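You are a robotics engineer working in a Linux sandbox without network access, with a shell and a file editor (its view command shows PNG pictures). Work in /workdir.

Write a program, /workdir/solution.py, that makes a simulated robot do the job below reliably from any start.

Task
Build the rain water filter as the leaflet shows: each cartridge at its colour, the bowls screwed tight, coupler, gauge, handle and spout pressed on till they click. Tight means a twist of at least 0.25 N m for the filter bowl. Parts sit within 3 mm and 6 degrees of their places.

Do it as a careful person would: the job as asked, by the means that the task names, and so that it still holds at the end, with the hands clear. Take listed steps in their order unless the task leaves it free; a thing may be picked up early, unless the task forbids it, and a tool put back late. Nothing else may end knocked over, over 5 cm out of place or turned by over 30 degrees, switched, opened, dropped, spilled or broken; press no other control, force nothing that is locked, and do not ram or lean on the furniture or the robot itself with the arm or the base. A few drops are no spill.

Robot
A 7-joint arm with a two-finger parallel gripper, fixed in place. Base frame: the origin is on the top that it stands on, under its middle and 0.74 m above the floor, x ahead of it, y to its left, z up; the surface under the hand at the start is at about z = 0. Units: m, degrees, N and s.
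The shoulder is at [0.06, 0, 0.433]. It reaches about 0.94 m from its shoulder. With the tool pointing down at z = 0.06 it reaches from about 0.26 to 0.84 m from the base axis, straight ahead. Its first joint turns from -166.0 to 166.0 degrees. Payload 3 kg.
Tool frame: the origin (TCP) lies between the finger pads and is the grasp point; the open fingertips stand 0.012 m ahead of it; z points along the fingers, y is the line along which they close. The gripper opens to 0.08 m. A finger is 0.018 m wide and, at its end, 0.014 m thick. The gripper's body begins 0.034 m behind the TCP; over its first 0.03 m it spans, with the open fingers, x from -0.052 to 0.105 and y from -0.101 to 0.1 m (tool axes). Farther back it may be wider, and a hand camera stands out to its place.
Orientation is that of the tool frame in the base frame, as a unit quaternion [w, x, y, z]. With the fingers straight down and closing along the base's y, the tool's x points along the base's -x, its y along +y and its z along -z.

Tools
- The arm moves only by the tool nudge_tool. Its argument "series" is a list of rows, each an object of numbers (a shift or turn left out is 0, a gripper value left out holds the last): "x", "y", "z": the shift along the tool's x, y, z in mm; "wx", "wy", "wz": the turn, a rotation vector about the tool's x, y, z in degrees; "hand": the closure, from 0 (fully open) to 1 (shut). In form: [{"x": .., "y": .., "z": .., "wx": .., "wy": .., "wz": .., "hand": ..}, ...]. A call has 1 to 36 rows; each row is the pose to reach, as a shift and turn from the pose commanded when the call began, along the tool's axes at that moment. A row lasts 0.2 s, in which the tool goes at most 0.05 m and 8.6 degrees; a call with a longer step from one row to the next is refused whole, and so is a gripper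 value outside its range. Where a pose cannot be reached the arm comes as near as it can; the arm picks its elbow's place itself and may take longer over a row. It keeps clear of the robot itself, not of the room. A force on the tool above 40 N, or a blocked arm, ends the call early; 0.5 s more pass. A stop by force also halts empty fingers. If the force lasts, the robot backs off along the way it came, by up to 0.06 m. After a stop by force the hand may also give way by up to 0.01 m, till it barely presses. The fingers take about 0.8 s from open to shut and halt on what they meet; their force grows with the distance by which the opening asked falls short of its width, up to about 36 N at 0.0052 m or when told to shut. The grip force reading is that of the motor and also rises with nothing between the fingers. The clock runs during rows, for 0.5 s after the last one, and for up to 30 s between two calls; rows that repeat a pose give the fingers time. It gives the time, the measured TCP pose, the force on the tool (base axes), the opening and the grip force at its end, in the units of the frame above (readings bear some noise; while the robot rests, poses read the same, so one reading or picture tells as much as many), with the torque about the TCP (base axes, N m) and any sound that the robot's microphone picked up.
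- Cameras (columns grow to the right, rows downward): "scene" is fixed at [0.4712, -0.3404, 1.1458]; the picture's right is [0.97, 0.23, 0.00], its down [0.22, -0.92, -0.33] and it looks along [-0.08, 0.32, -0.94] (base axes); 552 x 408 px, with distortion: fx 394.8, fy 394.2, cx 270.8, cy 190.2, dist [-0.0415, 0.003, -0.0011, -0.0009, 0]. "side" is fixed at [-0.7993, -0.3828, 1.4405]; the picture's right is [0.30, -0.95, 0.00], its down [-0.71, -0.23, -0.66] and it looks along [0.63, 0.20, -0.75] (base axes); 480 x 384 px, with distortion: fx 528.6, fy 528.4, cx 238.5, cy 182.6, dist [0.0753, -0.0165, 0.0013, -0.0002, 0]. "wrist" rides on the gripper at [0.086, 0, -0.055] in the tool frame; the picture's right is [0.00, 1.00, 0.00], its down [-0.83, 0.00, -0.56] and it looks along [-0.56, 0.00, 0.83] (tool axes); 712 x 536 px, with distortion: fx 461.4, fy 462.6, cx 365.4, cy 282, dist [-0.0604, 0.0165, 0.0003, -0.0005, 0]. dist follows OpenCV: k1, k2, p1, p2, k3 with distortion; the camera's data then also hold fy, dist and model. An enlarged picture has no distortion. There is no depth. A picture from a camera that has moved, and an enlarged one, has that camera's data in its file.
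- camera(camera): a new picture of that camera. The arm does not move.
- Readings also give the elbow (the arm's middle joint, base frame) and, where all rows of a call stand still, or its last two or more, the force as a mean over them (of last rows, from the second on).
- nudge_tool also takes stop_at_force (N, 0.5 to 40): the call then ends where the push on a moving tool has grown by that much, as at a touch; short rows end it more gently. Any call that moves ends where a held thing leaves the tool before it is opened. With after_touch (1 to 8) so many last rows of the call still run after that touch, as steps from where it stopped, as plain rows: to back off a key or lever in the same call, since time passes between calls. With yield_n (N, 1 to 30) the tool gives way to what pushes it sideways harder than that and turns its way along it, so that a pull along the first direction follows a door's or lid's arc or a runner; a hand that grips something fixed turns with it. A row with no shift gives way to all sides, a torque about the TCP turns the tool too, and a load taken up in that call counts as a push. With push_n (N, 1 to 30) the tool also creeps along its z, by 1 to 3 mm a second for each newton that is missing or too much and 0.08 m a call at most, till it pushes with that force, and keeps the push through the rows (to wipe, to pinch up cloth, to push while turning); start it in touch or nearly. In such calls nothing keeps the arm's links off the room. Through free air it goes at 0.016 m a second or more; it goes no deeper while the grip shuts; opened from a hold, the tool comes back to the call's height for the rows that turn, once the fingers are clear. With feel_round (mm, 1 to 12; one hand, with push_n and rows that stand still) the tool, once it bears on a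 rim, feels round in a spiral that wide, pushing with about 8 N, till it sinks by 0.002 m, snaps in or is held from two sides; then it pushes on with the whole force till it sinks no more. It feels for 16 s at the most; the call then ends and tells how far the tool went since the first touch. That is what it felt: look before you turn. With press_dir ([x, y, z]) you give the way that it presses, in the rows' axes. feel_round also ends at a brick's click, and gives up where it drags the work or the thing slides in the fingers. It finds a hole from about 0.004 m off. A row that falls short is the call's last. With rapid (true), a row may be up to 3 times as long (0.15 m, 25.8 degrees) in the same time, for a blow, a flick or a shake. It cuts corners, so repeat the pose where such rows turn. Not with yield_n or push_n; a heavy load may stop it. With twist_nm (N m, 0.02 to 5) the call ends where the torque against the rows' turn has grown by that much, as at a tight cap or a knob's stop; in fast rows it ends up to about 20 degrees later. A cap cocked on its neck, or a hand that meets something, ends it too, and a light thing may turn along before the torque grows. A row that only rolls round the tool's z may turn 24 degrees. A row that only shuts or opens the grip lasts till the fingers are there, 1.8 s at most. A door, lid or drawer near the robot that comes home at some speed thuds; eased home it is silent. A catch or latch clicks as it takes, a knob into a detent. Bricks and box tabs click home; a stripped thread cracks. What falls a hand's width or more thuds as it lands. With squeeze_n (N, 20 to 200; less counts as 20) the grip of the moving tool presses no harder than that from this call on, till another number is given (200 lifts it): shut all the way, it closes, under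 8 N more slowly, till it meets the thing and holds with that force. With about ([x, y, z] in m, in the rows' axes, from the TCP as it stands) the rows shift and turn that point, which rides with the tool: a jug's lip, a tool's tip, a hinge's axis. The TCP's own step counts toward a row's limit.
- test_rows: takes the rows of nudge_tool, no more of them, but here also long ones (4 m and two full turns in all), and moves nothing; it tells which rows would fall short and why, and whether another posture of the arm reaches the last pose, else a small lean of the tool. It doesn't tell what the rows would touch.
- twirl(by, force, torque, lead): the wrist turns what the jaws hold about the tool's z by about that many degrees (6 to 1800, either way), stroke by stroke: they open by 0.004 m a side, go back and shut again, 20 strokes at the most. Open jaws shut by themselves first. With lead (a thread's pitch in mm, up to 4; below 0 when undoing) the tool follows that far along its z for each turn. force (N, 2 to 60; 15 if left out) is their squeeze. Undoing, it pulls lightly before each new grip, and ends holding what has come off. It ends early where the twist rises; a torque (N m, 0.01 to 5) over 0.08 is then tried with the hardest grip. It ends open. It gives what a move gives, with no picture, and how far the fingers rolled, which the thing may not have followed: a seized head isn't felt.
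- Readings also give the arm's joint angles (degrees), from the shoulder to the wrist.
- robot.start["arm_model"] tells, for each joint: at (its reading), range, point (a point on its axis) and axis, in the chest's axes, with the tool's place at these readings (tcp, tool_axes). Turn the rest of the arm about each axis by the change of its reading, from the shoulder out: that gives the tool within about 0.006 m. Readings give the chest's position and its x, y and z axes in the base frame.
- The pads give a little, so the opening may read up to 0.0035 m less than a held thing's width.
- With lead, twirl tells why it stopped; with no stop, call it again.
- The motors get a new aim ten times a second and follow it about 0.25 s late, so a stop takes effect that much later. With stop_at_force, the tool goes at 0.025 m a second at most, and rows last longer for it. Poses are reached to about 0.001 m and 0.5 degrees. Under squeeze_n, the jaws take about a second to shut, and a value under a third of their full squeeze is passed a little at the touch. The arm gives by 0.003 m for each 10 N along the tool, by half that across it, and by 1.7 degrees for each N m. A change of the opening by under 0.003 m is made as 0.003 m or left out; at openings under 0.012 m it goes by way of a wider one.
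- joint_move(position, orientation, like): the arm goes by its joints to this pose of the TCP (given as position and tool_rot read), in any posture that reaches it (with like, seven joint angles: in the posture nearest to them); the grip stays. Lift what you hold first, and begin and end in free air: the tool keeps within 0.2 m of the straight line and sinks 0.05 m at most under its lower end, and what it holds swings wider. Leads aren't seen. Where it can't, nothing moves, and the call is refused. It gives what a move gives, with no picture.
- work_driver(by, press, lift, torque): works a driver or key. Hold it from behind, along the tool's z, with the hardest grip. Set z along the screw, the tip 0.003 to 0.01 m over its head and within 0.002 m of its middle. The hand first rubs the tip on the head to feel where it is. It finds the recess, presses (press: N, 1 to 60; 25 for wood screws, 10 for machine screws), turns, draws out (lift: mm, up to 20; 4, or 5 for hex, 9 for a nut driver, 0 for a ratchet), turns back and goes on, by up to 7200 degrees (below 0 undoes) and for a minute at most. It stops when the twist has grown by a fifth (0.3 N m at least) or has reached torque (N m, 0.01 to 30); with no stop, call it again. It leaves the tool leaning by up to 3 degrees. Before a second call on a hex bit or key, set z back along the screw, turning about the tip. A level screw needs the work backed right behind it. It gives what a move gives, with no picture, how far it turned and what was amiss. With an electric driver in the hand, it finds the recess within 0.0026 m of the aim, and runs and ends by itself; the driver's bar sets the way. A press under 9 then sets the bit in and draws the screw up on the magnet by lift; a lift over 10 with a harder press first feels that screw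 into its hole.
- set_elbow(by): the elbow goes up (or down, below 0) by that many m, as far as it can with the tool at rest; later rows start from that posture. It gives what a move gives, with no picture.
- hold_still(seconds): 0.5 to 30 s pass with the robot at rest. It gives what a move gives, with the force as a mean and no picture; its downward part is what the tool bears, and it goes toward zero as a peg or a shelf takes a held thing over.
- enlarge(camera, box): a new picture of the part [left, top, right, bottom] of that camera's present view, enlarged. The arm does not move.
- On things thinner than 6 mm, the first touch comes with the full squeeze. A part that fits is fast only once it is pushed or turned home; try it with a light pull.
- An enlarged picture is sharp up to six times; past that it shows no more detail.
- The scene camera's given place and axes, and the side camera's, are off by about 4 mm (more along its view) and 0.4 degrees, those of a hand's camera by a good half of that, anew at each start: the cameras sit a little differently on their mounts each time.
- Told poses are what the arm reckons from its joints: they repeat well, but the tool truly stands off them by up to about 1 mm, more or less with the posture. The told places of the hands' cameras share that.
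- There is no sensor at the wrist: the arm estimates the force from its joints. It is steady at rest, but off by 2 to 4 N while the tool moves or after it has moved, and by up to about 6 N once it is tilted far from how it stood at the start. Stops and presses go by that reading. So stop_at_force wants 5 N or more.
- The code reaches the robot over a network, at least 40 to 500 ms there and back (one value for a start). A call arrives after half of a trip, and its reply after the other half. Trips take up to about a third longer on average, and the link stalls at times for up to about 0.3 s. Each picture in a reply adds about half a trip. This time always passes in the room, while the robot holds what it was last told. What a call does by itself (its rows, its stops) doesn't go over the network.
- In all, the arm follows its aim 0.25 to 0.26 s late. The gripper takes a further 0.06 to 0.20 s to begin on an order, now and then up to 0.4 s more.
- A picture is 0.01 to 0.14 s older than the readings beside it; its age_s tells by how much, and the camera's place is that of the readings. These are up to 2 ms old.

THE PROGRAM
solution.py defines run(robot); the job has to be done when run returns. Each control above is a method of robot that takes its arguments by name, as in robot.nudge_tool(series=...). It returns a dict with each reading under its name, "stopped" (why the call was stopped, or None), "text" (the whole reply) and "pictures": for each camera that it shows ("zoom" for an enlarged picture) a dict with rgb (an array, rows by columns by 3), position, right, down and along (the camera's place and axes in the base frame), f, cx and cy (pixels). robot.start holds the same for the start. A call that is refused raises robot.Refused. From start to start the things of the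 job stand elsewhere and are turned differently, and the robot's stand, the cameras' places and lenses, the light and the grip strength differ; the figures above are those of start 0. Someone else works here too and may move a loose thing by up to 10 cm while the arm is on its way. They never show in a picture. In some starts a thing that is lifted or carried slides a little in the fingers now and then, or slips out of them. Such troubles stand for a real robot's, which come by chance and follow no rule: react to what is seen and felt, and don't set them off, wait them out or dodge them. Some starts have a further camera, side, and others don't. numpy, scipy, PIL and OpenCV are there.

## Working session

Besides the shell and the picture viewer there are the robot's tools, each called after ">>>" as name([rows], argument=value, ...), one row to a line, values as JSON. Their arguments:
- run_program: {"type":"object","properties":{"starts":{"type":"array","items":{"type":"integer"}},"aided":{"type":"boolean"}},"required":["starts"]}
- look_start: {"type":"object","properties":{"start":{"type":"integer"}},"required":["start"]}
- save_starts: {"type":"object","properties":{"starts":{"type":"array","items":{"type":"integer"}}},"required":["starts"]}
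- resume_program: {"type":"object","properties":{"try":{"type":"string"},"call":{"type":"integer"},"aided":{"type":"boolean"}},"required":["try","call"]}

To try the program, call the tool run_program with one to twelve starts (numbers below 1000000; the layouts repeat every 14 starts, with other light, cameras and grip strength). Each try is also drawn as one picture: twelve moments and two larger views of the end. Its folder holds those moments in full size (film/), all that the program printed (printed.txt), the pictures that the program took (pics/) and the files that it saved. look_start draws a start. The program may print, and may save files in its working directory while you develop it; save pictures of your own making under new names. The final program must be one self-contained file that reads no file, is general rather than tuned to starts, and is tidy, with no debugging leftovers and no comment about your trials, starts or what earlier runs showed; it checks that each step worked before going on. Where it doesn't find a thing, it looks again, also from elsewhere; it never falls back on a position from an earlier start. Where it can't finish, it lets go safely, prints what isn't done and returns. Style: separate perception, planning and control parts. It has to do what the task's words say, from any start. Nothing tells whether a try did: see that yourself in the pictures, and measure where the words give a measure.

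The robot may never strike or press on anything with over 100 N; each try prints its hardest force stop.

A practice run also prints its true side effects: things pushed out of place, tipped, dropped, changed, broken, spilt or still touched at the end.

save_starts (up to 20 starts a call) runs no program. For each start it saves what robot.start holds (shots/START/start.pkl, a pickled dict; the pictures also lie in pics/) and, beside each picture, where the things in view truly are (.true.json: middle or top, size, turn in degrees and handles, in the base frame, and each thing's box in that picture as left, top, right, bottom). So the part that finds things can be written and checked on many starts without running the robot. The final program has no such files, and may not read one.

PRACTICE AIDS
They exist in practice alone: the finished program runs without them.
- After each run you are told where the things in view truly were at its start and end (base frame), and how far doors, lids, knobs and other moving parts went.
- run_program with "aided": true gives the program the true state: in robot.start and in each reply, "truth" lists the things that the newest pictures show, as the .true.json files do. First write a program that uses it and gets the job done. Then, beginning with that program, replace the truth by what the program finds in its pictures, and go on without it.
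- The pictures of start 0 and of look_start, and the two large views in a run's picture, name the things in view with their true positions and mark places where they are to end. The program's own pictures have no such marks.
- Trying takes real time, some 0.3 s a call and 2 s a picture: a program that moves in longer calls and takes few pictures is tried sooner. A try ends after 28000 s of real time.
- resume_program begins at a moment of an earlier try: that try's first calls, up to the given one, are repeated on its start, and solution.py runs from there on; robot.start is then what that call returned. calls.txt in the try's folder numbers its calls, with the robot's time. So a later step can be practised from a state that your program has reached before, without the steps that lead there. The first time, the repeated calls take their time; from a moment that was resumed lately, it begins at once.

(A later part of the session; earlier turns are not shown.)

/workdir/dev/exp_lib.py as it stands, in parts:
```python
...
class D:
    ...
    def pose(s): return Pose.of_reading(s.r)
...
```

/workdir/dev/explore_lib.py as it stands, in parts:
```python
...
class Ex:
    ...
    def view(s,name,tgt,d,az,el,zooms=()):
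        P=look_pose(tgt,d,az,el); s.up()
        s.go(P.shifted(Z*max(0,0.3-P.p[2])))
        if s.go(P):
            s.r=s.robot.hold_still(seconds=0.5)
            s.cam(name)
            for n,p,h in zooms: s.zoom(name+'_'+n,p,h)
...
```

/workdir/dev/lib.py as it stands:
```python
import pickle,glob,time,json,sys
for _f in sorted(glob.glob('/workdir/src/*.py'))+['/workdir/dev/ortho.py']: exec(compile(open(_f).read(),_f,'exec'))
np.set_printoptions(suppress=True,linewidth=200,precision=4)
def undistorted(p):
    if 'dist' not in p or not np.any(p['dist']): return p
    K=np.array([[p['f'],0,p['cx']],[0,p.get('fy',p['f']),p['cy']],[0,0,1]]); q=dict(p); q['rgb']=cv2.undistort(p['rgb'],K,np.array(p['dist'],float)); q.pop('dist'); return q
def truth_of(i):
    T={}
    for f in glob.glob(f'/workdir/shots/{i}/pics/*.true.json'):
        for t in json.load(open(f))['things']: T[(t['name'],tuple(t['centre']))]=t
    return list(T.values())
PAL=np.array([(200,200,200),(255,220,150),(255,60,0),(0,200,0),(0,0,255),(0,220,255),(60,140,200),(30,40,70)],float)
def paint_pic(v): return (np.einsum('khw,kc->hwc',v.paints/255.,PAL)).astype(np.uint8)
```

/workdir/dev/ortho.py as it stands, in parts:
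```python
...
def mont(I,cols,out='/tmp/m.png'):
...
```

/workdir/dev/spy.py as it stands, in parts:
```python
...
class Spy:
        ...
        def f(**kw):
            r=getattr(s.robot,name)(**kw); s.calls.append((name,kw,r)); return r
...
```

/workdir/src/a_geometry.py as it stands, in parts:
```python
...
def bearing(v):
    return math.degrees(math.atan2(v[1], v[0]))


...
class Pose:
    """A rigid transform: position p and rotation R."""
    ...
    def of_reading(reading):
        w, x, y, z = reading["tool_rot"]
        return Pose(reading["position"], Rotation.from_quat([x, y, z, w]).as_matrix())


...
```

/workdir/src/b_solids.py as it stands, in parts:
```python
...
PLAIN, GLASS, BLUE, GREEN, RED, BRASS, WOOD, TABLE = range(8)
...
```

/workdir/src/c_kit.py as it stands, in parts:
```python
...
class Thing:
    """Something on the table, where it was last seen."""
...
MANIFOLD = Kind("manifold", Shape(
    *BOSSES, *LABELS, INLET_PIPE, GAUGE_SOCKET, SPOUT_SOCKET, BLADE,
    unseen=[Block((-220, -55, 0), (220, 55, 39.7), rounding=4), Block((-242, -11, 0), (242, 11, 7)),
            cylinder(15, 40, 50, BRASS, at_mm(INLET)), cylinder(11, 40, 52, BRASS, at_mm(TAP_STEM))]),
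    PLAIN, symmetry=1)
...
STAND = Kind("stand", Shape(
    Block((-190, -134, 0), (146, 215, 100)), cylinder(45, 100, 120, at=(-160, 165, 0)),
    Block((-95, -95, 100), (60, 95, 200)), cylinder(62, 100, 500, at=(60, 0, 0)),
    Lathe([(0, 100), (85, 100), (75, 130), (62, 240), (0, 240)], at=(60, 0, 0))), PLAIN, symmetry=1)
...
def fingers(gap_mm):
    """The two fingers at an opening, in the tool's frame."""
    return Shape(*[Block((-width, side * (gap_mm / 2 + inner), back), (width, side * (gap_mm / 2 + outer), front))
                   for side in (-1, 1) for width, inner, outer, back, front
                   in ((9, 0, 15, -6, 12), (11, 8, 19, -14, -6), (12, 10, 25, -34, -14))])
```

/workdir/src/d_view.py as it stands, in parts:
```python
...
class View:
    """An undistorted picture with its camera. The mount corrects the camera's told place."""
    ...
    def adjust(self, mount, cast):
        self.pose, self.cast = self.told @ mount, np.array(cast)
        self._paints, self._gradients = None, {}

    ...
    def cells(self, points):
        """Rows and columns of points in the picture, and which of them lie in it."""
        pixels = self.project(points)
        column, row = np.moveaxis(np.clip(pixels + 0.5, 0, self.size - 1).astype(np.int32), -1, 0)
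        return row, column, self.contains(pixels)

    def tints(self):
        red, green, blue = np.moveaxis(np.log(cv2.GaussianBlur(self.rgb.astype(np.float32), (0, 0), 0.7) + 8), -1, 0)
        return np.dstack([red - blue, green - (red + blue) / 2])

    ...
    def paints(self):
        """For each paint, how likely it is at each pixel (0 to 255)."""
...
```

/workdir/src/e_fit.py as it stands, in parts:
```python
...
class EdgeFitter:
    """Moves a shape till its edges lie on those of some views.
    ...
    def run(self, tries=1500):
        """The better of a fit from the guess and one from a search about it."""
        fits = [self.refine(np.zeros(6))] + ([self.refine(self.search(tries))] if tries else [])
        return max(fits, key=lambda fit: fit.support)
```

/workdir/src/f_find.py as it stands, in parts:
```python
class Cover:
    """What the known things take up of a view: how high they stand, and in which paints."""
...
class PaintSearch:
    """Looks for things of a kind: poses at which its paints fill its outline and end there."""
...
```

>>> run_program(starts=[14,16,17,18,19,20,21,22,23,24,25,26], aided=true)

```text
start 14: the program ran to its end; ended at 17 s after 14 calls; force stops 0; side effects: none; picture: runs/020_start14/film.png
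truly, at the start (base frame, m): bowl seal middle [0.58, 0.041, 0.018], turned -145.0 degrees; mesh cartridge middle [0.751, 0.2, 0.045], turned -179.0 degrees; cartridge plug middle [0.172, 0.025, 0.014], turned -131.0 degrees; bowl seal middle [0.502, -0.013, 0.018], turned -145.0 degrees; sediment cartridge middle [0.682, 0.086, 0.045], turned -41.0 degrees; cartridge plug middle [0.335, -0.185, 0.014], turned -76.0 degrees; bowl seal middle [0.424, -0.068, 0.018], turned -145.0 degrees; carbon cartridge middle [0.525, 0.295, 0.045], turned -40.0 degrees; cartridge plug middle [0.15, -0.37, 0.014], turned -161.0 degrees; inlet strainer middle [0.091, -0.385, 0.014], turned -139.0 degrees; filter bowl middle [0.616, 0.222, 0.065], turned -173.0 degrees; filter bowl middle [0.732, 0.352, 0.029], turned -59.0 degrees; filter bowl middle [0.881, 0.241, 0.029], turned -100.0 degrees; hose coupler middle [0.221, -0.177, 0.062], turned -131.0 degrees; pressure gauge middle [0.133, -0.183, 0.028], turned -131.0 degrees; tap handle middle [0.093, -0.23, 0.041], turned -131.0 degrees
truly, at the end (base frame, m): bowl seal middle [0.58, 0.041, 0.018], turned -145.0 degrees; mesh cartridge middle [0.751, 0.2, 0.045], turned -179.0 degrees; cartridge plug middle [0.172, 0.025, 0.014], turned -131.0 degrees; bowl seal middle [0.502, -0.013, 0.018], turned -145.0 degrees; sediment cartridge middle [0.682, 0.086, 0.045], turned -41.0 degrees; cartridge plug middle [0.335, -0.185, 0.014], turned -76.0 degrees; bowl seal middle [0.424, -0.068, 0.018], turned -145.0 degrees; carbon cartridge middle [0.525, 0.295, 0.045], turned -40.0 degrees; cartridge plug middle [0.15, -0.37, 0.014], turned -161.0 degrees; inlet strainer middle [0.091, -0.385, 0.014], turned -139.0 degrees;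 filter bowl middle [0.616, 0.222, 0.065], turned -173.0 degrees; filter bowl middle [0.732, 0.352, 0.029], turned -59.0 degrees; filter bowl middle [0.881, 0.241, 0.029], turned -100.0 degrees; hose coupler middle [0.221, -0.177, 0.062], turned -131.0 degrees; pressure gauge middle [0.133, -0.183, 0.028], turned -131.0 degrees; tap handle middle [0.093, -0.23, 0.041], turned -131.0 degrees

start 16: the program ran to its end; ended at 17 s after 14 calls; force stops 0; side effects: none; picture: runs/020_start16/film.png
truly, at the start (base frame, m): bowl seal middle [0.364, 0.267, 0.018], turned -100.0 degrees; mesh cartridge middle [0.254, 0.526, 0.045], turned -7.0 degrees; cartridge plug middle [0.141, -0.165, 0.014], turned -84.0 degrees; bowl seal middle [0.348, 0.173, 0.018], turned -100.0 degrees; sediment cartridge middle [0.321, 0.373, 0.045], turned 5.0 degrees; cartridge plug middle [0.408, -0.076, 0.014], turned 98.0 degrees; bowl seal middle [0.332, 0.08, 0.018], turned -100.0 degrees; carbon cartridge middle [0.026, 0.282, 0.045], turned -175.0 degrees; cartridge plug middle [0.059, -0.336, 0.029], turned -97.0 degrees; inlet strainer middle [0.4, -0.227, 0.014], turned 30.0 degrees; filter bowl middle [-0.033, 0.404, 0.029], turned -8.0 degrees; filter bowl middle [0.089, 0.565, 0.029], turned 86.0 degrees; filter bowl middle [0.346, 0.571, 0.029], turned 78.0 degrees; hose coupler middle [0.197, -0.228, 0.062], turned -97.0 degrees; pressure gauge middle [0.128, -0.282, 0.028], turned -97.0 degrees; tap handle middle [0.12, -0.344, 0.041], turned -97.0 degrees
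truly, at the end (base frame, m): bowl seal middle [0.364, 0.267, 0.018], turned -100.0 degrees; mesh cartridge middle [0.254, 0.526, 0.045], turned -7.0 degrees; cartridge plug middle [0.141, -0.165, 0.014], turned -84.0 degrees; bowl seal middle [0.348, 0.173, 0.018], turned -100.0 degrees; sediment cartridge middle [0.321, 0.373, 0.045], turned 5.0 degrees; cartridge plug middle [0.408, -0.076, 0.014], turned 98.0 degrees; bowl seal middle [0.332, 0.08, 0.018], turned -100.0 degrees; carbon cartridge middle [0.026, 0.282, 0.045], turned -175.0 degrees; cartridge plug middle [0.059, -0.336, 0.029], turned -97.0 degrees; inlet strainer middle [0.4, -0.227, 0.014], turned 30.0 degrees; filter bowl middle [-0.033, 0.404, 0.029], turned -8.0 degrees; filter bowl middle [0.089, 0.565, 0.029], turned 86.0 degrees; filter bowl middle [0.346, 0.571, 0.029], turned 78.0 degrees; hose coupler middle [0.197, -0.228, 0.062], turned -97.0 degrees; pressure gauge middle [0.128, -0.282, 0.028], turned -97.0 degrees; tap handle middle [0.12, -0.344, 0.041], turned -97.0 degrees

start 17: the program ran to its end; ended at 17 s after 14 calls; force stops 0; side effects: none; picture: runs/020_start17/film.png
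truly, at the start (base frame, m): bowl seal middle [0.347, 0.209, 0.018], turned -92.0 degrees; mesh cartridge middle [0.306, 0.388, 0.045], turned 124.0 degrees; cartridge plug middle [0.237, -0.136, 0.014], turned 172.0 degrees; bowl seal middle [0.344, 0.114, 0.018], turned -92.0 degrees; sediment cartridge middle [0.303, 0.494, 0.045], turned -170.0 degrees; cartridge plug middle [0.407, -0.221, 0.014], turned -176.0 degrees; bowl seal middle [0.341, 0.019, 0.018], turned -92.0 degrees; carbon cartridge middle [0.136, 0.398, 0.045], turned 122.0 degrees; cartridge plug middle [0.363, -0.344, 0.014], turned -120.0 degrees; inlet strainer middle [0.318, -0.068, 0.014], turned 28.0 degrees; filter bowl middle [-0.034, 0.501, 0.029], turned 101.0 degrees; filter bowl middle [0.206, 0.481, 0.065], turned -69.0 degrees; filter bowl middle [0.251, 0.637, 0.029], turned 51.0 degrees; hose coupler middle [0.231, -0.242, 0.062], turned -111.0 degrees; pressure gauge middle [0.151, -0.279, 0.028], turned -111.0 degrees; tap handle middle [0.13, -0.337, 0.041], turned -111.0 degrees
truly, at the end (base frame, m): bowl seal middle [0.347, 0.209, 0.018], turned -92.0 degrees; mesh cartridge middle [0.306, 0.388, 0.045], turned 124.0 degrees; cartridge plug middle [0.237, -0.136, 0.014], turned 172.0 degrees; bowl seal middle [0.344, 0.114, 0.018], turned -92.0 degrees; sediment cartridge middle [0.303, 0.494, 0.045], turned -170.0 degrees; cartridge plug middle [0.407, -0.221, 0.014], turned -176.0 degrees; bowl seal middle [0.341, 0.019, 0.018], turned -92.0 degrees; carbon cartridge middle [0.136, 0.398, 0.045], turned 122.0 degrees; cartridge plug middle [0.363, -0.344, 0.014], turned -120.0 degrees; inlet strainer middle [0.318, -0.068, 0.014], turned 28.0 degrees; filter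 bowl middle [-0.034, 0.501, 0.029], turned 101.0 degrees; filter bowl middle [0.206, 0.481, 0.065], turned -69.0 degrees; filter bowl middle [0.251, 0.637, 0.029], turned 51.0 degrees; hose coupler middle [0.231, -0.242, 0.062], turned -111.0 degrees; pressure gauge middle [0.151, -0.279, 0.028], turned -111.0 degrees; tap handle middle [0.13, -0.337, 0.041], turned -111.0 degrees

start 18: the program ran to its end; ended at 17 s after 14 calls; force stops 0; side effects: none; picture: runs/020_start18/film.png
truly, at the start (base frame, m): bowl seal middle [0.512, 0.045, 0.018], turned -135.0 degrees; mesh cartridge middle [0.575, 0.121, 0.045], turned -112.0 degrees; cartridge plug middle [0.322, -0.165, 0.014], turned 64.0 degrees; bowl seal middle [0.445, -0.023, 0.018], turned -135.0 degrees; sediment cartridge middle [0.628, 0.212, 0.045], turned -161.0 degrees; cartridge plug middle [0.239, 0.068, 0.014], turned -138.0 degrees; bowl seal middle [0.378, -0.09, 0.018], turned -135.0 degrees; carbon cartridge middle [0.479, 0.328, 0.045], turned 58.0 degrees; cartridge plug middle [0.181, 0.027, 0.014], turned 85.0 degrees; inlet strainer middle [0.451, -0.133, 0.014], turned 86.0 degrees; filter bowl middle [0.586, 0.452, 0.029], turned -118.0 degrees; filter bowl middle [0.657, 0.328, 0.065], turned -110.0 degrees; filter bowl middle [0.771, 0.4, 0.029], turned 101.0 degrees; hose coupler middle [0.245, -0.241, 0.062], turned -140.0 degrees; pressure gauge middle [0.157, -0.234, 0.028], turned -140.0 degrees; tap handle middle [0.11, -0.274, 0.041], turned -140.0 degrees
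truly, at the end (base frame, m): bowl seal middle [0.512, 0.045, 0.018], turned -135.0 degrees; mesh cartridge middle [0.575, 0.121, 0.045], turned -112.0 degrees; cartridge plug middle [0.322, -0.165, 0.014], turned 64.0 degrees; bowl seal middle [0.445, -0.023, 0.018], turned -135.0 degrees; sediment cartridge middle [0.628, 0.212, 0.045], turned -161.0 degrees; cartridge plug middle [0.239, 0.068, 0.014], turned -138.0 degrees; bowl seal middle [0.378, -0.09, 0.018], turned -135.0 degrees; carbon cartridge middle [0.479, 0.328, 0.045], turned 58.0 degrees; cartridge plug middle [0.181, 0.027, 0.014], turned 85.0 degrees; inlet strainer middle [0.451, -0.133, 0.014], turned 86.0 degrees; filter bowl middle [0.586, 0.452, 0.029], turned -118.0 degrees; filter bowl middle [0.657, 0.328, 0.065], turned -110.0 degrees; filter bowl middle [0.771, 0.4, 0.029], turned 101.0 degrees; hose coupler middle [0.245, -0.241, 0.062], turned -140.0 degrees; pressure gauge middle [0.157, -0.234, 0.028], turned -140.0 degrees; tap handle middle [0.11, -0.274, 0.041], turned -140.0 degrees

start 19: the program ran to its end; ended at 19 s after 14 calls; force stops 0; side effects: none; picture: runs/020_start19/film.png
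truly, at the start (base frame, m): bowl seal middle [0.527, 0.055, 0.018], turned -139.0 degrees; mesh cartridge middle [0.584, 0.287, 0.045], turned -158.0 degrees; cartridge plug middle [0.253, 0.089, 0.014], turned -51.0 degrees; bowl seal middle [0.456, -0.008, 0.018], turned -139.0 degrees; sediment cartridge middle [0.613, 0.202, 0.045], turned 117.0 degrees; cartridge plug middle [0.369, -0.202, 0.014], turned -10.0 degrees; bowl seal middle [0.384, -0.071, 0.018], turned -139.0 degrees; carbon cartridge middle [0.377, 0.299, 0.045], turned -43.0 degrees; cartridge plug middle [0.271, -0.223, 0.014], turned 158.0 degrees; inlet strainer middle [0.035, -0.349, 0.014], turned 8.0 degrees; filter bowl middle [0.575, 0.441, 0.029], turned 138.0 degrees; filter bowl middle [0.698, 0.362, 0.065], turned -141.0 degrees; filter bowl middle [0.8, 0.289, 0.029], turned -19.0 degrees; hose coupler middle [0.206, -0.243, 0.062], turned -132.0 degrees; pressure gauge middle [0.119, -0.247, 0.028], turned -132.0 degrees; tap handle middle [0.077, -0.293, 0.041], turned -132.0 degrees
truly, at the end (base frame, m): bowl seal middle [0.527, 0.055, 0.018], turned -139.0 degrees; mesh cartridge middle [0.584, 0.287, 0.045], turned -158.0 degrees; cartridge plug middle [0.253, 0.089, 0.014], turned -51.0 degrees; bowl seal middle [0.456, -0.008, 0.018], turned -139.0 degrees; sediment cartridge middle [0.613, 0.202, 0.045], turned 117.0 degrees; cartridge plug middle [0.369, -0.202, 0.014], turned -10.0 degrees; bowl seal middle [0.384, -0.071, 0.018], turned -139.0 degrees; carbon cartridge middle [0.377, 0.299, 0.045], turned -43.0 degrees; cartridge plug middle [0.271, -0.223, 0.014], turned 158.0 degrees; inlet strainer middle [0.035, -0.349, 0.014], turned 8.0 degrees; filter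 bowl middle [0.575, 0.441, 0.029], turned 138.0 degrees; filter bowl middle [0.698, 0.362, 0.065], turned -141.0 degrees; filter bowl middle [0.8, 0.289, 0.029], turned -19.0 degrees; hose coupler middle [0.206, -0.243, 0.062], turned -132.0 degrees; pressure gauge middle [0.119, -0.247, 0.028], turned -132.0 degrees; tap handle middle [0.077, -0.293, 0.041], turned -132.0 degrees

start 20: the program ran to its end; ended at 17 s after 14 calls; force stops 0; side effects: none; picture: runs/020_start20/film.png
truly, at the start (base frame, m): bowl seal middle [0.562, 0.024, 0.018], turned -133.0 degrees; mesh cartridge middle [0.625, 0.231, 0.045], turned -170.0 degrees; cartridge plug middle [0.181, -0.069, 0.014], turned 37.0 degrees; bowl seal middle [0.497, -0.045, 0.018], turned -133.0 degrees; sediment cartridge middle [0.665, 0.082, 0.045], turned -135.0 degrees; cartridge plug middle [0.19, 0.04, 0.014], turned 16.0 degrees; bowl seal middle [0.432, -0.115, 0.018], turned -133.0 degrees; carbon cartridge middle [0.449, 0.361, 0.045], turned 93.0 degrees; cartridge plug middle [0.24, -0.124, 0.014], turned -30.0 degrees; inlet strainer middle [0.264, -0.221, 0.01], turned 169.0 degrees; filter bowl middle [0.698, 0.402, 0.029], turned -143.0 degrees; filter bowl middle [0.811, 0.355, 0.029], turned 74.0 degrees; filter bowl middle [0.769, 0.193, 0.029], turned 158.0 degrees; hose coupler middle [0.187, -0.246, 0.062], turned -144.0 degrees; pressure gauge middle [0.1, -0.232, 0.028], turned -144.0 degrees; tap handle middle [0.05, -0.269, 0.041], turned -144.0 degrees
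truly, at the end (base frame, m): bowl seal middle [0.562, 0.024, 0.018], turned -133.0 degrees; mesh cartridge middle [0.625, 0.231, 0.045], turned -170.0 degrees; cartridge plug middle [0.181, -0.069, 0.014], turned 37.0 degrees; bowl seal middle [0.497, -0.045, 0.018], turned -133.0 degrees; sediment cartridge middle [0.665, 0.082, 0.045], turned -135.0 degrees; cartridge plug middle [0.19, 0.04, 0.014], turned 16.0 degrees; bowl seal middle [0.432, -0.115, 0.018], turned -133.0 degrees; carbon cartridge middle [0.449, 0.361, 0.045], turned 93.0 degrees; cartridge plug middle [0.24, -0.124, 0.014], turned -30.0 degrees; inlet strainer middle [0.264, -0.221, 0.01], turned 169.0 degrees; filter bowl middle [0.698, 0.402, 0.029], turned -143.0 degrees; filter bowl middle [0.811, 0.355, 0.029], turned 74.0 degrees; filter bowl middle [0.769, 0.193, 0.029], turned 158.0 degrees; hose coupler middle [0.187, -0.246, 0.062], turned -144.0 degrees; pressure gauge middle [0.1, -0.232, 0.028], turned -144.0 degrees; tap handle middle [0.05, -0.269, 0.041], turned -144.0 degrees

start 21: the program ran to its end; ended at 17 s after 14 calls; force stops 0; side effects: none; picture: runs/020_start21/film.png
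truly, at the start (base frame, m): bowl seal middle [0.349, 0.141, 0.018], turned -95.0 degrees; mesh cartridge middle [0.287, 0.466, 0.045], turned 130.0 degrees; cartridge plug middle [0.414, -0.208, 0.014], turned -113.0 degrees; bowl seal middle [0.34, 0.046, 0.018], turned -95.0 degrees; sediment cartridge middle [0.211, 0.435, 0.045], turned -147.0 degrees; cartridge plug middle [0.247, -0.123, 0.014], turned 128.0 degrees; bowl seal middle [0.331, -0.049, 0.018], turned -95.0 degrees; carbon cartridge middle [0.076, 0.329, 0.045], turned 131.0 degrees; cartridge plug middle [0.368, -0.322, 0.014], turned 23.0 degrees; inlet strainer middle [0.254, -0.31, 0.014], turned -175.0 degrees; filter bowl middle [0.041, 0.484, 0.029], turned -150.0 degrees; filter bowl middle [0.211, 0.583, 0.029], turned 49.0 degrees; filter bowl middle [0.439, 0.414, 0.065], turned -102.0 degrees; hose coupler middle [0.232, -0.246, 0.062], turned -111.0 degrees; pressure gauge middle [0.152, -0.283, 0.028], turned -111.0 degrees; tap handle middle [0.13, -0.341, 0.041], turned -111.0 degrees
truly, at the end (base frame, m): bowl seal middle [0.349, 0.141, 0.018], turned -95.0 degrees; mesh cartridge middle [0.287, 0.466, 0.045], turned 130.0 degrees; cartridge plug middle [0.414, -0.208, 0.014], turned -113.0 degrees; bowl seal middle [0.34, 0.046, 0.018], turned -95.0 degrees; sediment cartridge middle [0.211, 0.435, 0.045], turned -147.0 degrees; cartridge plug middle [0.247, -0.123, 0.014], turned 128.0 degrees; bowl seal middle [0.331, -0.049, 0.018], turned -95.0 degrees; carbon cartridge middle [0.076, 0.329, 0.045], turned 131.0 degrees; cartridge plug middle [0.368, -0.322, 0.014], turned 23.0 degrees; inlet strainer middle [0.254, -0.31, 0.014], turned -175.0 degrees; filter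 bowl middle [0.041, 0.484, 0.029], turned -150.0 degrees; filter bowl middle [0.211, 0.583, 0.029], turned 49.0 degrees; filter bowl middle [0.439, 0.414, 0.065], turned -102.0 degrees; hose coupler middle [0.232, -0.246, 0.062], turned -111.0 degrees; pressure gauge middle [0.152, -0.283, 0.028], turned -111.0 degrees; tap handle middle [0.13, -0.341, 0.041], turned -111.0 degrees

start 22: the program ran to its end; ended at 19 s after 14 calls; force stops 0; side effects: none; picture: runs/020_start22/film.png
truly, at the start (base frame, m): bowl seal middle [0.562, 0.02, 0.018], turned -149.0 degrees; mesh cartridge middle [0.572, 0.278, 0.045], turned 39.0 degrees; cartridge plug middle [0.29, 0.102, 0.014], turned 114.0 degrees; bowl seal middle [0.481, -0.029, 0.018], turned -149.0 degrees; sediment cartridge middle [0.63, 0.134, 0.045], turned 3.0 degrees; cartridge plug middle [0.279, -0.153, 0.014], turned -95.0 degrees; bowl seal middle [0.4, -0.079, 0.018], turned -149.0 degrees; carbon cartridge middle [0.446, 0.296, 0.045], turned -101.0 degrees; cartridge plug middle [0.187, 0.006, 0.014], turned 4.0 degrees; inlet strainer middle [0.31, -0.27, 0.014], turned 57.0 degrees; filter bowl middle [0.68, 0.491, 0.029], turned 120.0 degrees; filter bowl middle [0.619, 0.348, 0.029], turned -54.0 degrees; filter bowl middle [0.758, 0.25, 0.029], turned -98.0 degrees; hose coupler middle [0.207, -0.205, 0.062], turned -122.0 degrees; pressure gauge middle [0.121, -0.224, 0.028], turned -122.0 degrees; tap handle middle [0.088, -0.277, 0.041], turned -122.0 degrees
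truly, at the end (base frame, m): bowl seal middle [0.562, 0.02, 0.018], turned -149.0 degrees; mesh cartridge middle [0.572, 0.278, 0.045], turned 39.0 degrees; cartridge plug middle [0.29, 0.102, 0.014], turned 114.0 degrees; bowl seal middle [0.481, -0.029, 0.018], turned -149.0 degrees; sediment cartridge middle [0.63, 0.134, 0.045], turned 3.0 degrees; cartridge plug middle [0.279, -0.153, 0.014], turned -95.0 degrees; bowl seal middle [0.4, -0.079, 0.018], turned -149.0 degrees; carbon cartridge middle [0.446, 0.296, 0.045], turned -101.0 degrees; cartridge plug middle [0.187, 0.006, 0.014], turned 4.0 degrees; inlet strainer middle [0.31, -0.27, 0.014], turned 57.0 degrees; filter bowl middle [0.68, 0.491, 0.029], turned 120.0 degrees; filter bowl middle [0.619, 0.348, 0.029], turned -54.0 degrees; filter bowl middle [0.758, 0.25, 0.029], turned -98.0 degrees; hose coupler middle [0.207, -0.205, 0.062], turned -122.0 degrees; pressure gauge middle [0.121, -0.224, 0.028], turned -122.0 degrees; tap handle middle [0.088, -0.277, 0.041], turned -122.0 degrees

start 23: the program ran to its end; ended at 18 s after 14 calls; force stops 0; side effects: none; picture: runs/020_start23/film.png
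truly, at the start (base frame, m): bowl seal middle [0.341, 0.239, 0.018], turned -91.0 degrees; mesh cartridge middle [0.263, 0.363, 0.045], turned 11.0 degrees; cartridge plug middle [0.246, -0.135, 0.014], turned -38.0 degrees; bowl seal middle [0.339, 0.144, 0.018], turned -91.0 degrees; sediment cartridge middle [0.369, 0.357, 0.045], turned -34.0 degrees; cartridge plug middle [0.316, -0.219, 0.014], turned -169.0 degrees; bowl seal middle [0.337, 0.049, 0.018], turned -91.0 degrees; carbon cartridge middle [0.117, 0.332, 0.045], turned -1.0 degrees; cartridge plug middle [0.408, -0.263, 0.014], turned 11.0 degrees; inlet strainer middle [0.353, -0.116, 0.014], turned 116.0 degrees; filter bowl middle [0.08, 0.605, 0.029], turned 18.0 degrees; filter bowl middle [0.233, 0.498, 0.029], turned 80.0 degrees; filter bowl middle [0.417, 0.566, 0.029], turned 147.0 degrees; hose coupler middle [0.261, -0.226, 0.062], turned -100.0 degrees; pressure gauge middle [0.19, -0.277, 0.028], turned -100.0 degrees; tap handle middle [0.179, -0.338, 0.041], turned -100.0 degrees
truly, at the end (base frame, m): bowl seal middle [0.341, 0.239, 0.018], turned -91.0 degrees; mesh cartridge middle [0.263, 0.363, 0.045], turned 11.0 degrees; cartridge plug middle [0.246, -0.135, 0.014], turned -38.0 degrees; bowl seal middle [0.339, 0.144, 0.018], turned -91.0 degrees; sediment cartridge middle [0.369, 0.357, 0.045], turned -34.0 degrees; cartridge plug middle [0.316, -0.219, 0.014], turned -169.0 degrees; bowl seal middle [0.337, 0.049, 0.018], turned -91.0 degrees; carbon cartridge middle [0.117, 0.332, 0.045], turned -1.0 degrees; cartridge plug middle [0.408, -0.263, 0.014], turned 11.0 degrees; inlet strainer middle [0.353, -0.116, 0.014], turned 116.0 degrees; filter bowl middle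 [0.08, 0.605, 0.029], turned 18.0 degrees; filter bowl middle [0.233, 0.498, 0.029], turned 80.0 degrees; filter bowl middle [0.417, 0.566, 0.029], turned 147.0 degrees; hose coupler middle [0.261, -0.226, 0.062], turned -100.0 degrees; pressure gauge middle [0.19, -0.277, 0.028], turned -100.0 degrees; tap handle middle [0.179, -0.338, 0.041], turned -100.0 degrees

start 24: the program ran to its end; ended at 17 s after 14 calls; force stops 0; side effects: none; picture: runs/020_start24/film.png
truly, at the start (base frame, m): bowl seal middle [0.572, -0.323, 0.018], turned -175.0 degrees; mesh cartridge middle [0.804, -0.217, 0.045], turned -153.0 degrees; cartridge plug middle [0.178, -0.409, 0.014], turned -122.0 degrees; bowl seal middle [0.477, -0.332, 0.018], turned -175.0 degrees; sediment cartridge middle [0.675, -0.319, 0.045], turned 11.0 degrees; cartridge plug middle [0.189, -0.175, 0.014], turned 118.0 degrees; bowl seal middle [0.383, -0.341, 0.018], turned -175.0 degrees; carbon cartridge middle [0.685, -0.086, 0.045], turned 172.0 degrees; cartridge plug middle [0.225, -0.301, 0.014], turned -7.0 degrees; inlet strainer middle [0.313, -0.349, 0.014], turned -127.0 degrees; filter bowl middle [0.879, -0.114, 0.029], turned -29.0 degrees; filter bowl middle [0.889, -0.3, 0.065], turned -161.0 degrees; filter bowl middle [0.806, -0.347, 0.029], turned 119.0 degrees; hose coupler middle [0.128, -0.277, 0.062], turned -177.0 degrees; pressure gauge middle [0.063, -0.218, 0.028], turned -177.0 degrees; tap handle middle [0.001, -0.221, 0.041], turned -177.0 degrees
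truly, at the end (base frame, m): bowl seal middle [0.572, -0.323, 0.018], turned -175.0 degrees; mesh cartridge middle [0.804, -0.217, 0.045], turned -153.0 degrees; cartridge plug middle [0.178, -0.409, 0.014], turned -122.0 degrees; bowl seal middle [0.477, -0.332, 0.018], turned -175.0 degrees; sediment cartridge middle [0.675, -0.319, 0.045], turned 11.0 degrees; cartridge plug middle [0.189, -0.175, 0.014], turned 118.0 degrees; bowl seal middle [0.383, -0.341, 0.018], turned -175.0 degrees; carbon cartridge middle [0.685, -0.086, 0.045], turned 172.0 degrees; cartridge plug middle [0.225, -0.301, 0.014], turned -7.0 degrees; inlet strainer middle [0.313, -0.349, 0.014], turned -127.0 degrees; filter bowl middle [0.879, -0.114, 0.029], turned -29.0 degrees; filter bowl middle [0.889, -0.3, 0.065], turned -161.0 degrees; filter bowl middle [0.806, -0.347, 0.029], turned 119.0 degrees; hose coupler middle [0.128, -0.277, 0.062], turned -177.0 degrees; pressure gauge middle [0.063, -0.218, 0.028], turned -177.0 degrees; tap handle middle [0.001, -0.221, 0.041], turned -177.0 degrees

start 25: the program ran to its end; ended at 18 s after 14 calls; force stops 0; side effects: none; picture: runs/020_start25/film.png
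truly, at the start (base frame, m): bowl seal middle [0.598, 0.113, 0.018], turned -133.0 degrees; mesh cartridge middle [0.678, 0.21, 0.045], turned 88.0 degrees; cartridge plug middle [0.319, -0.26, 0.014], turned 119.0 degrees; bowl seal middle [0.533, 0.043, 0.018], turned -133.0 degrees; sediment cartridge middle [0.724, 0.343, 0.045], turned -31.0 degrees; cartridge plug middle [0.227, -0.036, 0.014], turned -122.0 degrees; bowl seal middle [0.469, -0.027, 0.018], turned -133.0 degrees; carbon cartridge middle [0.609, 0.38, 0.045], turned 42.0 degrees; cartridge plug middle [0.26, 0.122, 0.014], turned -76.0 degrees; inlet strainer middle [0.424, -0.194, 0.014], turned 100.0 degrees; filter bowl middle [0.55, 0.475, 0.029], turned 154.0 degrees; filter bowl middle [0.798, 0.411, 0.029], turned -45.0 degrees; filter bowl middle [0.864, 0.273, 0.029], turned 77.0 degrees; hose coupler middle [0.294, -0.127, 0.062], turned -111.0 degrees; pressure gauge middle [0.214, -0.163, 0.028], turned -111.0 degrees; tap handle middle [0.192, -0.221, 0.041], turned -111.0 degrees
truly, at the end (base frame, m): bowl seal middle [0.598, 0.113, 0.018], turned -133.0 degrees; mesh cartridge middle [0.678, 0.21, 0.045], turned 88.0 degrees; cartridge plug middle [0.319, -0.26, 0.014], turned 119.0 degrees; bowl seal middle [0.533, 0.043, 0.018], turned -133.0 degrees; sediment cartridge middle [0.724, 0.343, 0.045], turned -31.0 degrees; cartridge plug middle [0.227, -0.036, 0.014], turned -122.0 degrees; bowl seal middle [0.469, -0.027, 0.018], turned -133.0 degrees; carbon cartridge middle [0.609, 0.38, 0.045], turned 42.0 degrees; cartridge plug middle [0.26, 0.122, 0.014], turned -76.0 degrees; inlet strainer middle [0.424, -0.194, 0.014], turned 100.0 degrees; filter bowl middle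 [0.55, 0.475, 0.029], turned 154.0 degrees; filter bowl middle [0.798, 0.411, 0.029], turned -45.0 degrees; filter bowl middle [0.864, 0.273, 0.029], turned 77.0 degrees; hose coupler middle [0.294, -0.127, 0.062], turned -111.0 degrees; pressure gauge middle [0.214, -0.163, 0.028], turned -111.0 degrees; tap handle middle [0.192, -0.221, 0.041], turned -111.0 degrees

start 26: the program ran to its end; ended at 18 s after 14 calls; force stops 0; side effects: none; picture: runs/020_start26/film.png
truly, at the start (base frame, m): bowl seal middle [0.526, 0.025, 0.018], turned -133.0 degrees; mesh cartridge middle [0.671, 0.273, 0.045], turned -76.0 degrees; cartridge plug middle [0.297, -0.154, 0.014], turned 68.0 degrees; bowl seal middle [0.462, -0.045, 0.018], turned -133.0 degrees; sediment cartridge middle [0.672, 0.164, 0.045], turned 163.0 degrees; cartridge plug middle [0.263, 0.098, 0.014], turned 124.0 degrees; bowl seal middle [0.398, -0.115, 0.018], turned -133.0 degrees; carbon cartridge middle [0.535, 0.329, 0.045], turned -47.0 degrees; cartridge plug middle [0.168, -0.072, 0.014], turned -92.0 degrees; inlet strainer middle [0.211, -0.322, 0.014], turned 118.0 degrees; filter bowl middle [0.607, 0.469, 0.029], turned 148.0 degrees; filter bowl middle [0.781, 0.413, 0.029], turned -53.0 degrees; filter bowl middle [0.829, 0.252, 0.029], turned -159.0 degrees; hose coupler middle [0.222, -0.201, 0.062], turned -135.0 degrees; pressure gauge middle [0.134, -0.201, 0.028], turned -135.0 degrees; tap handle middle [0.091, -0.245, 0.041], turned -135.0 degrees
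truly, at the end (base frame, m): bowl seal middle [0.526, 0.025, 0.018], turned -133.0 degrees; mesh cartridge middle [0.671, 0.273, 0.045], turned -76.0 degrees; cartridge plug middle [0.297, -0.154, 0.014], turned 68.0 degrees; bowl seal middle [0.462, -0.045, 0.018], turned -133.0 degrees; sediment cartridge middle [0.672, 0.164, 0.045], turned 163.0 degrees; cartridge plug middle [0.263, 0.098, 0.014], turned 124.0 degrees; bowl seal middle [0.398, -0.115, 0.018], turned -133.0 degrees; carbon cartridge middle [0.535, 0.329, 0.045], turned -47.0 degrees; cartridge plug middle [0.168, -0.072, 0.014], turned -92.0 degrees; inlet strainer middle [0.211, -0.322, 0.014], turned 118.0 degrees; filter bowl middle [0.607, 0.469, 0.029], turned 148.0 degrees; filter bowl middle [0.781, 0.413, 0.029], turned -53.0 degrees; filter bowl middle [0.829, 0.252, 0.029], turned -159.0 degrees; hose coupler middle [0.222, -0.201, 0.062], turned -135.0 degrees; pressure gauge middle [0.134, -0.201, 0.028], turned -135.0 degrees; tap handle middle [0.091, -0.245, 0.041], turned -135.0 degrees
```

```bash
cd /workdir; cat >> dev/lib.py <<'E'
def sweep_of(i):
    d=glob.glob(f'/workdir/runs/0[12][09]_start{14+i}/calls.pkl')[0]; C=pickle.load(open(d,'rb')); out=[]; last=None
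    for n,kw,r in C:
        if n=='enlarge':
            if kw['camera']=='wrist': out.append((r['pictures']['zoom'],last))
        else: last=r
    return out
def sweep_views(i,**kw): return [View(p,hand=[(fingers(80),Pose.of_reading(r)),(HAND_BODY,Pose.of_reading(r))][:1],**kw) for p,r in sweep_of(i)]
HAND_BODY=None
E
cat > /tmp/t1.py <<'E'
exec(open('/workdir/dev/lib.py').read())
V=sweep_views(2)
mont([cv2.resize(v.rgb[::-1,::-1,::-1],None,fx=.75,fy=.75,interpolation=cv2.INTER_AREA) for v in V],3)
E
python3 /tmp/t1.py; grep -h . runs/020*/printed.txt | sort | uniq -c
```

```text
(no output)
```

View /tmp/m.png

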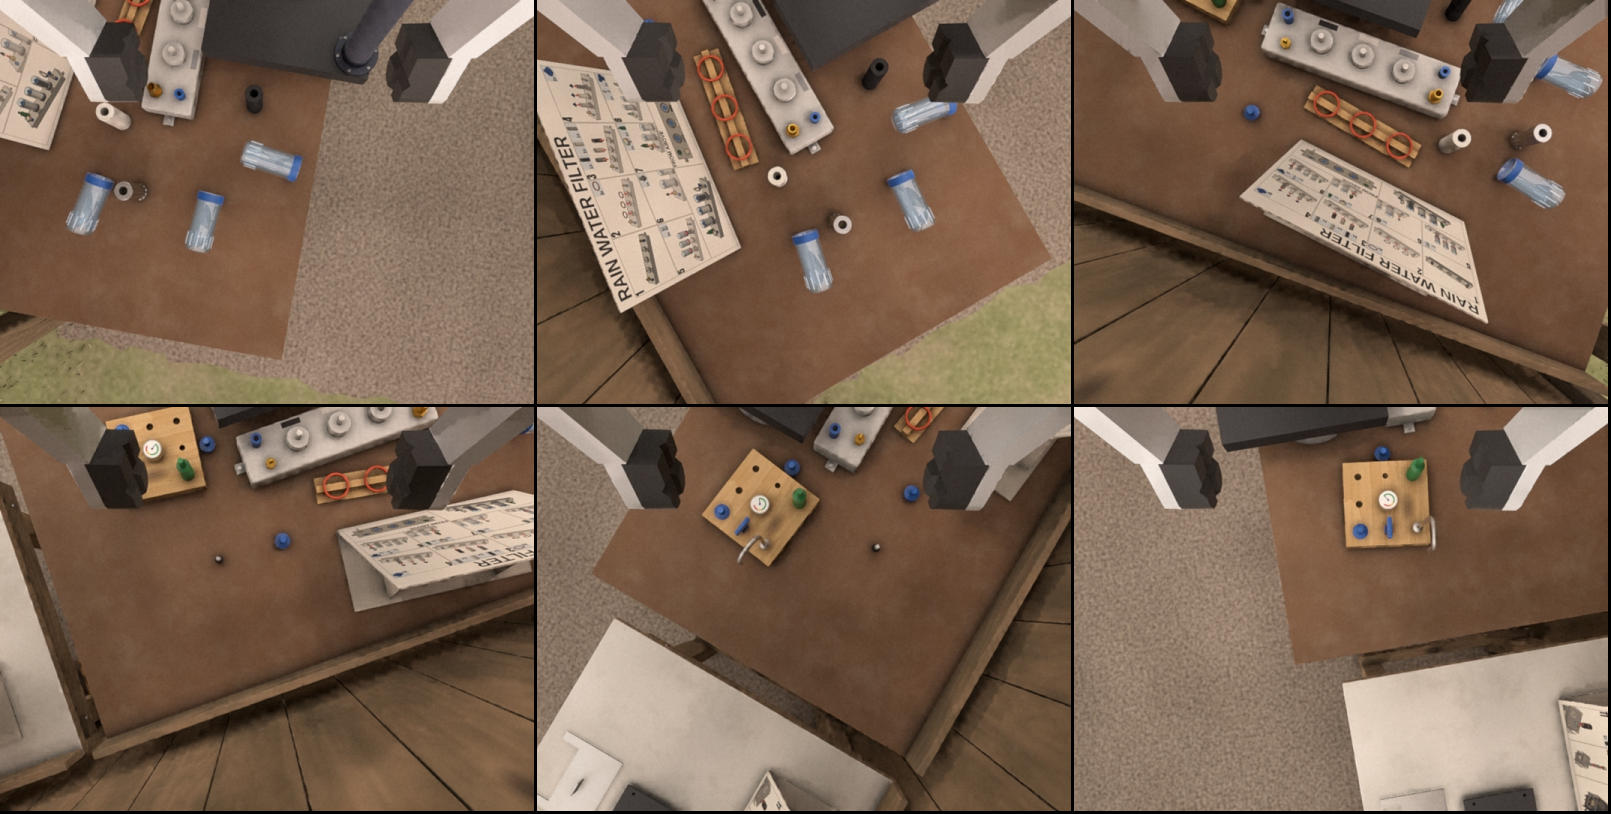

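```bash
cd /workdir; cat > /tmp/t1.py <<'E'
exec(open('/workdir/dev/lib.py').read())
def reach(p,slack): return (np.hypot(p[:,0]-.06,p[:,1])<.95+slack)
out={}
for i in range(13):
    V=sweep_views(i); t=time.time()
    stand=Thing(STAND,Pose())
    C=[Cover(v,[stand]) for v in V]; t1=time.time()
    F=PaintSearch(MANIFOLD,C).run(reach,count=6000,keep=6); t2=time.time()
    fits=[EdgeFitter(V,MANIFOLD.shape,p,[.006,.006,0,0,0,2]).run(600) for s,p in F[:3]]
    print(i,[round(float(s),2) for s,p in F],[(f.pose.p[:2].round(3).tolist(),round(bearing(f.pose.R[:,0])),round(f.support,2)) for f in fits],'%.1f %.1f %.1f'%(t1-t,t2-t1,time.time()-t2))
    out[i]=max(fits,key=lambda f:f.support).pose
pickle.dump({i:(p.p,p.R) for i,p in out.items()},open('/tmp/man.pkl','wb'))
E
python3 /tmp/t1.py 2>&1 | sed 's/np.float64//g'
```

```text
0 [0.5, 0.37, 0.34, 0.31, 0.29, 0.23] [([-0.583, -0.811], -55, (0.29)), ([0.276, -0.025], 169, (0.19)), ([0.31, 0.001], -13, (0.21))] 0.0 1.5 1.5
1 [0.61, 0.54, 0.32, 0.25, 0.22, 0.22] [([-0.551, -0.145], -119, (0.24)), ([-0.584, 0.151], 164, (0.27)), ([0.626, -0.741], 52, (0.2))] 0.0 1.4 1.2
2 [0.51, 0.38, 0.33, 0.3, 0.26, 0.22] [([0.033, -1.025], -9, (0.14)), ([0.189, 0.225], -127, (0.19)), ([0.224, 0.18], 39, (0.15))] 0.0 1.5 1.5
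3 [0.61, 0.61, 0.33, 0.29, 0.28, 0.25] [([-0.536, -0.136], -119, (0.27)), ([-0.545, 0.096], 124, 0.0), ([-0.216, -0.017], -129, (0.11))] 0.0 1.4 0.9
4 [0.36, 0.34, 0.3, 0.29, 0.27, 0.24] [([0.306, -0.03], -168, (0.2)), ([-0.52, -0.197], 39, (0.26)), ([-0.6, 0.194], -36, (0.27))] 0.0 1.4 1.4
5 [0.58, 0.5, 0.5, 0.4, 0.25, 0.23] [([-0.556, -0.193], 64, (0.4)), ([-0.489, -0.203], -147, (0.27)), ([-0.542, 0.145], -41, (0.26))] 0.0 1.3 1.1
6 [0.64, 0.52, 0.47, 0.26, 0.25, 0.22] [([-0.573, 0.208], 122, (0.25)), ([-0.444, -0.234], -144, (0.27)), ([-0.574, 0.177], -49, (0.3))] 0.0 1.3 1.1
7 [0.6, 0.49, 0.37, 0.36, 0.27, 0.25] [([-0.546, 0.103], 119, (0.43)), ([-0.46, -0.256], -139, (0.27)), ([0.667, -0.762], 44, (0.17))] 0.0 1.4 1.3
8 [0.58, 0.54, 0.51, 0.33, 0.33, 0.27] [([-0.544, 0.094], 122, (0.27)), ([-0.542, -0.159], 64, (0.18)), ([-0.553, -0.224], -122, (0.19))] 0.0 1.5 1.0
9 [0.5, 0.41, 0.38, 0.35, 0.33, 0.22] [([-0.534, 0.134], 135, (0.3)), ([-0.574, 0.183], -44, (0.31)), ([0.206, 0.133], -116, (0.24))] 0.0 1.6 1.5
10 [0.62, 0.6, 0.49, 0.46, 0.39, 0.32] [([-0.564, 0.133], 122, (0.1)), ([-0.526, 0.108], -13, (0.24)), ([-0.557, -0.207], 62, (0.03))] 0.0 1.5 1.1
11 [0.61, 0.6, 0.55, 0.38, 0.34, 0.29] [([-0.587, 0.211], 129, (0.33)), ([-0.552, -0.137], -119, (0.35)), ([-0.543, -0.158], 66, (0.25))] 0.0 1.3 1.0
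12 [0.48, 0.46, 0.37, 0.33, 0.29, 0.24] [([-0.534, 0.097], 130, (0.32)), ([-0.555, -0.207], 65, (0.36)), ([0.274, -0.027], 168, (0.15))] 0.0 1.4 1.4
```

```bash
cd /workdir; cat > /tmp/t1.py <<'E'
exec(open('/workdir/dev/lib.py').read())
CELL=.004
xs=np.arange(-.5,1.3,CELL); ys=np.arange(-1.1,1.2,CELL)
def plan(covers,z):
    pts=np.dstack([*np.meshgrid(xs,ys),np.full((len(ys),len(xs)),z)])
    S=0;W=0
    for c in covers:
        r,col,ins=c.view.cells(pts); t=ins&(z>c.top[r,col]-.004)
        S=S+c.view.paints[:,r,col]*t; W=W+t
    return S/255/np.maximum(W,1),W
I=[]
for i in (0,2,6,9,10,11):
    V=sweep_views(i); C=[Cover(v,[Thing(STAND,Pose())]) for v in V]
    # mode of tints
    T=np.concatenate([v.tints()[::4,::4].reshape(-1,2) for v in V]); H,e0,e1=np.histogram2d(T[:,0],T[:,1],[np.arange(.2,.9,.01),np.arange(-.1,.1,.004)]); H=cv2.GaussianBlur(H,(0,0),1.5); a,b=np.unravel_index(H.argmax(),H.shape); mode=np.array([e0[a]+.005,e1[b]+.002]); print(i,mode)
    for v in V: v.adjust(Pose(),mode-View.TINTS[TABLE])
    P,W=plan(C,0.)
    I.append((np.einsum('khw,kc->hwc',P,PAL)*(W>0)[...,None]).astype(np.uint8).transpose(1,0,2)[::-1,::-1])
mont(I,3)
E
python3 /tmp/t1.py 2>&1 | sed 's/np.float64//g'
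```

```text
0 [0.275 0.002]
2 [ 0.585 -0.018]
6 [0.365 0.006]
9 [ 0.515 -0.046]
10 [ 0.375 -0.002]
11 [ 0.335 -0.01 ]
```

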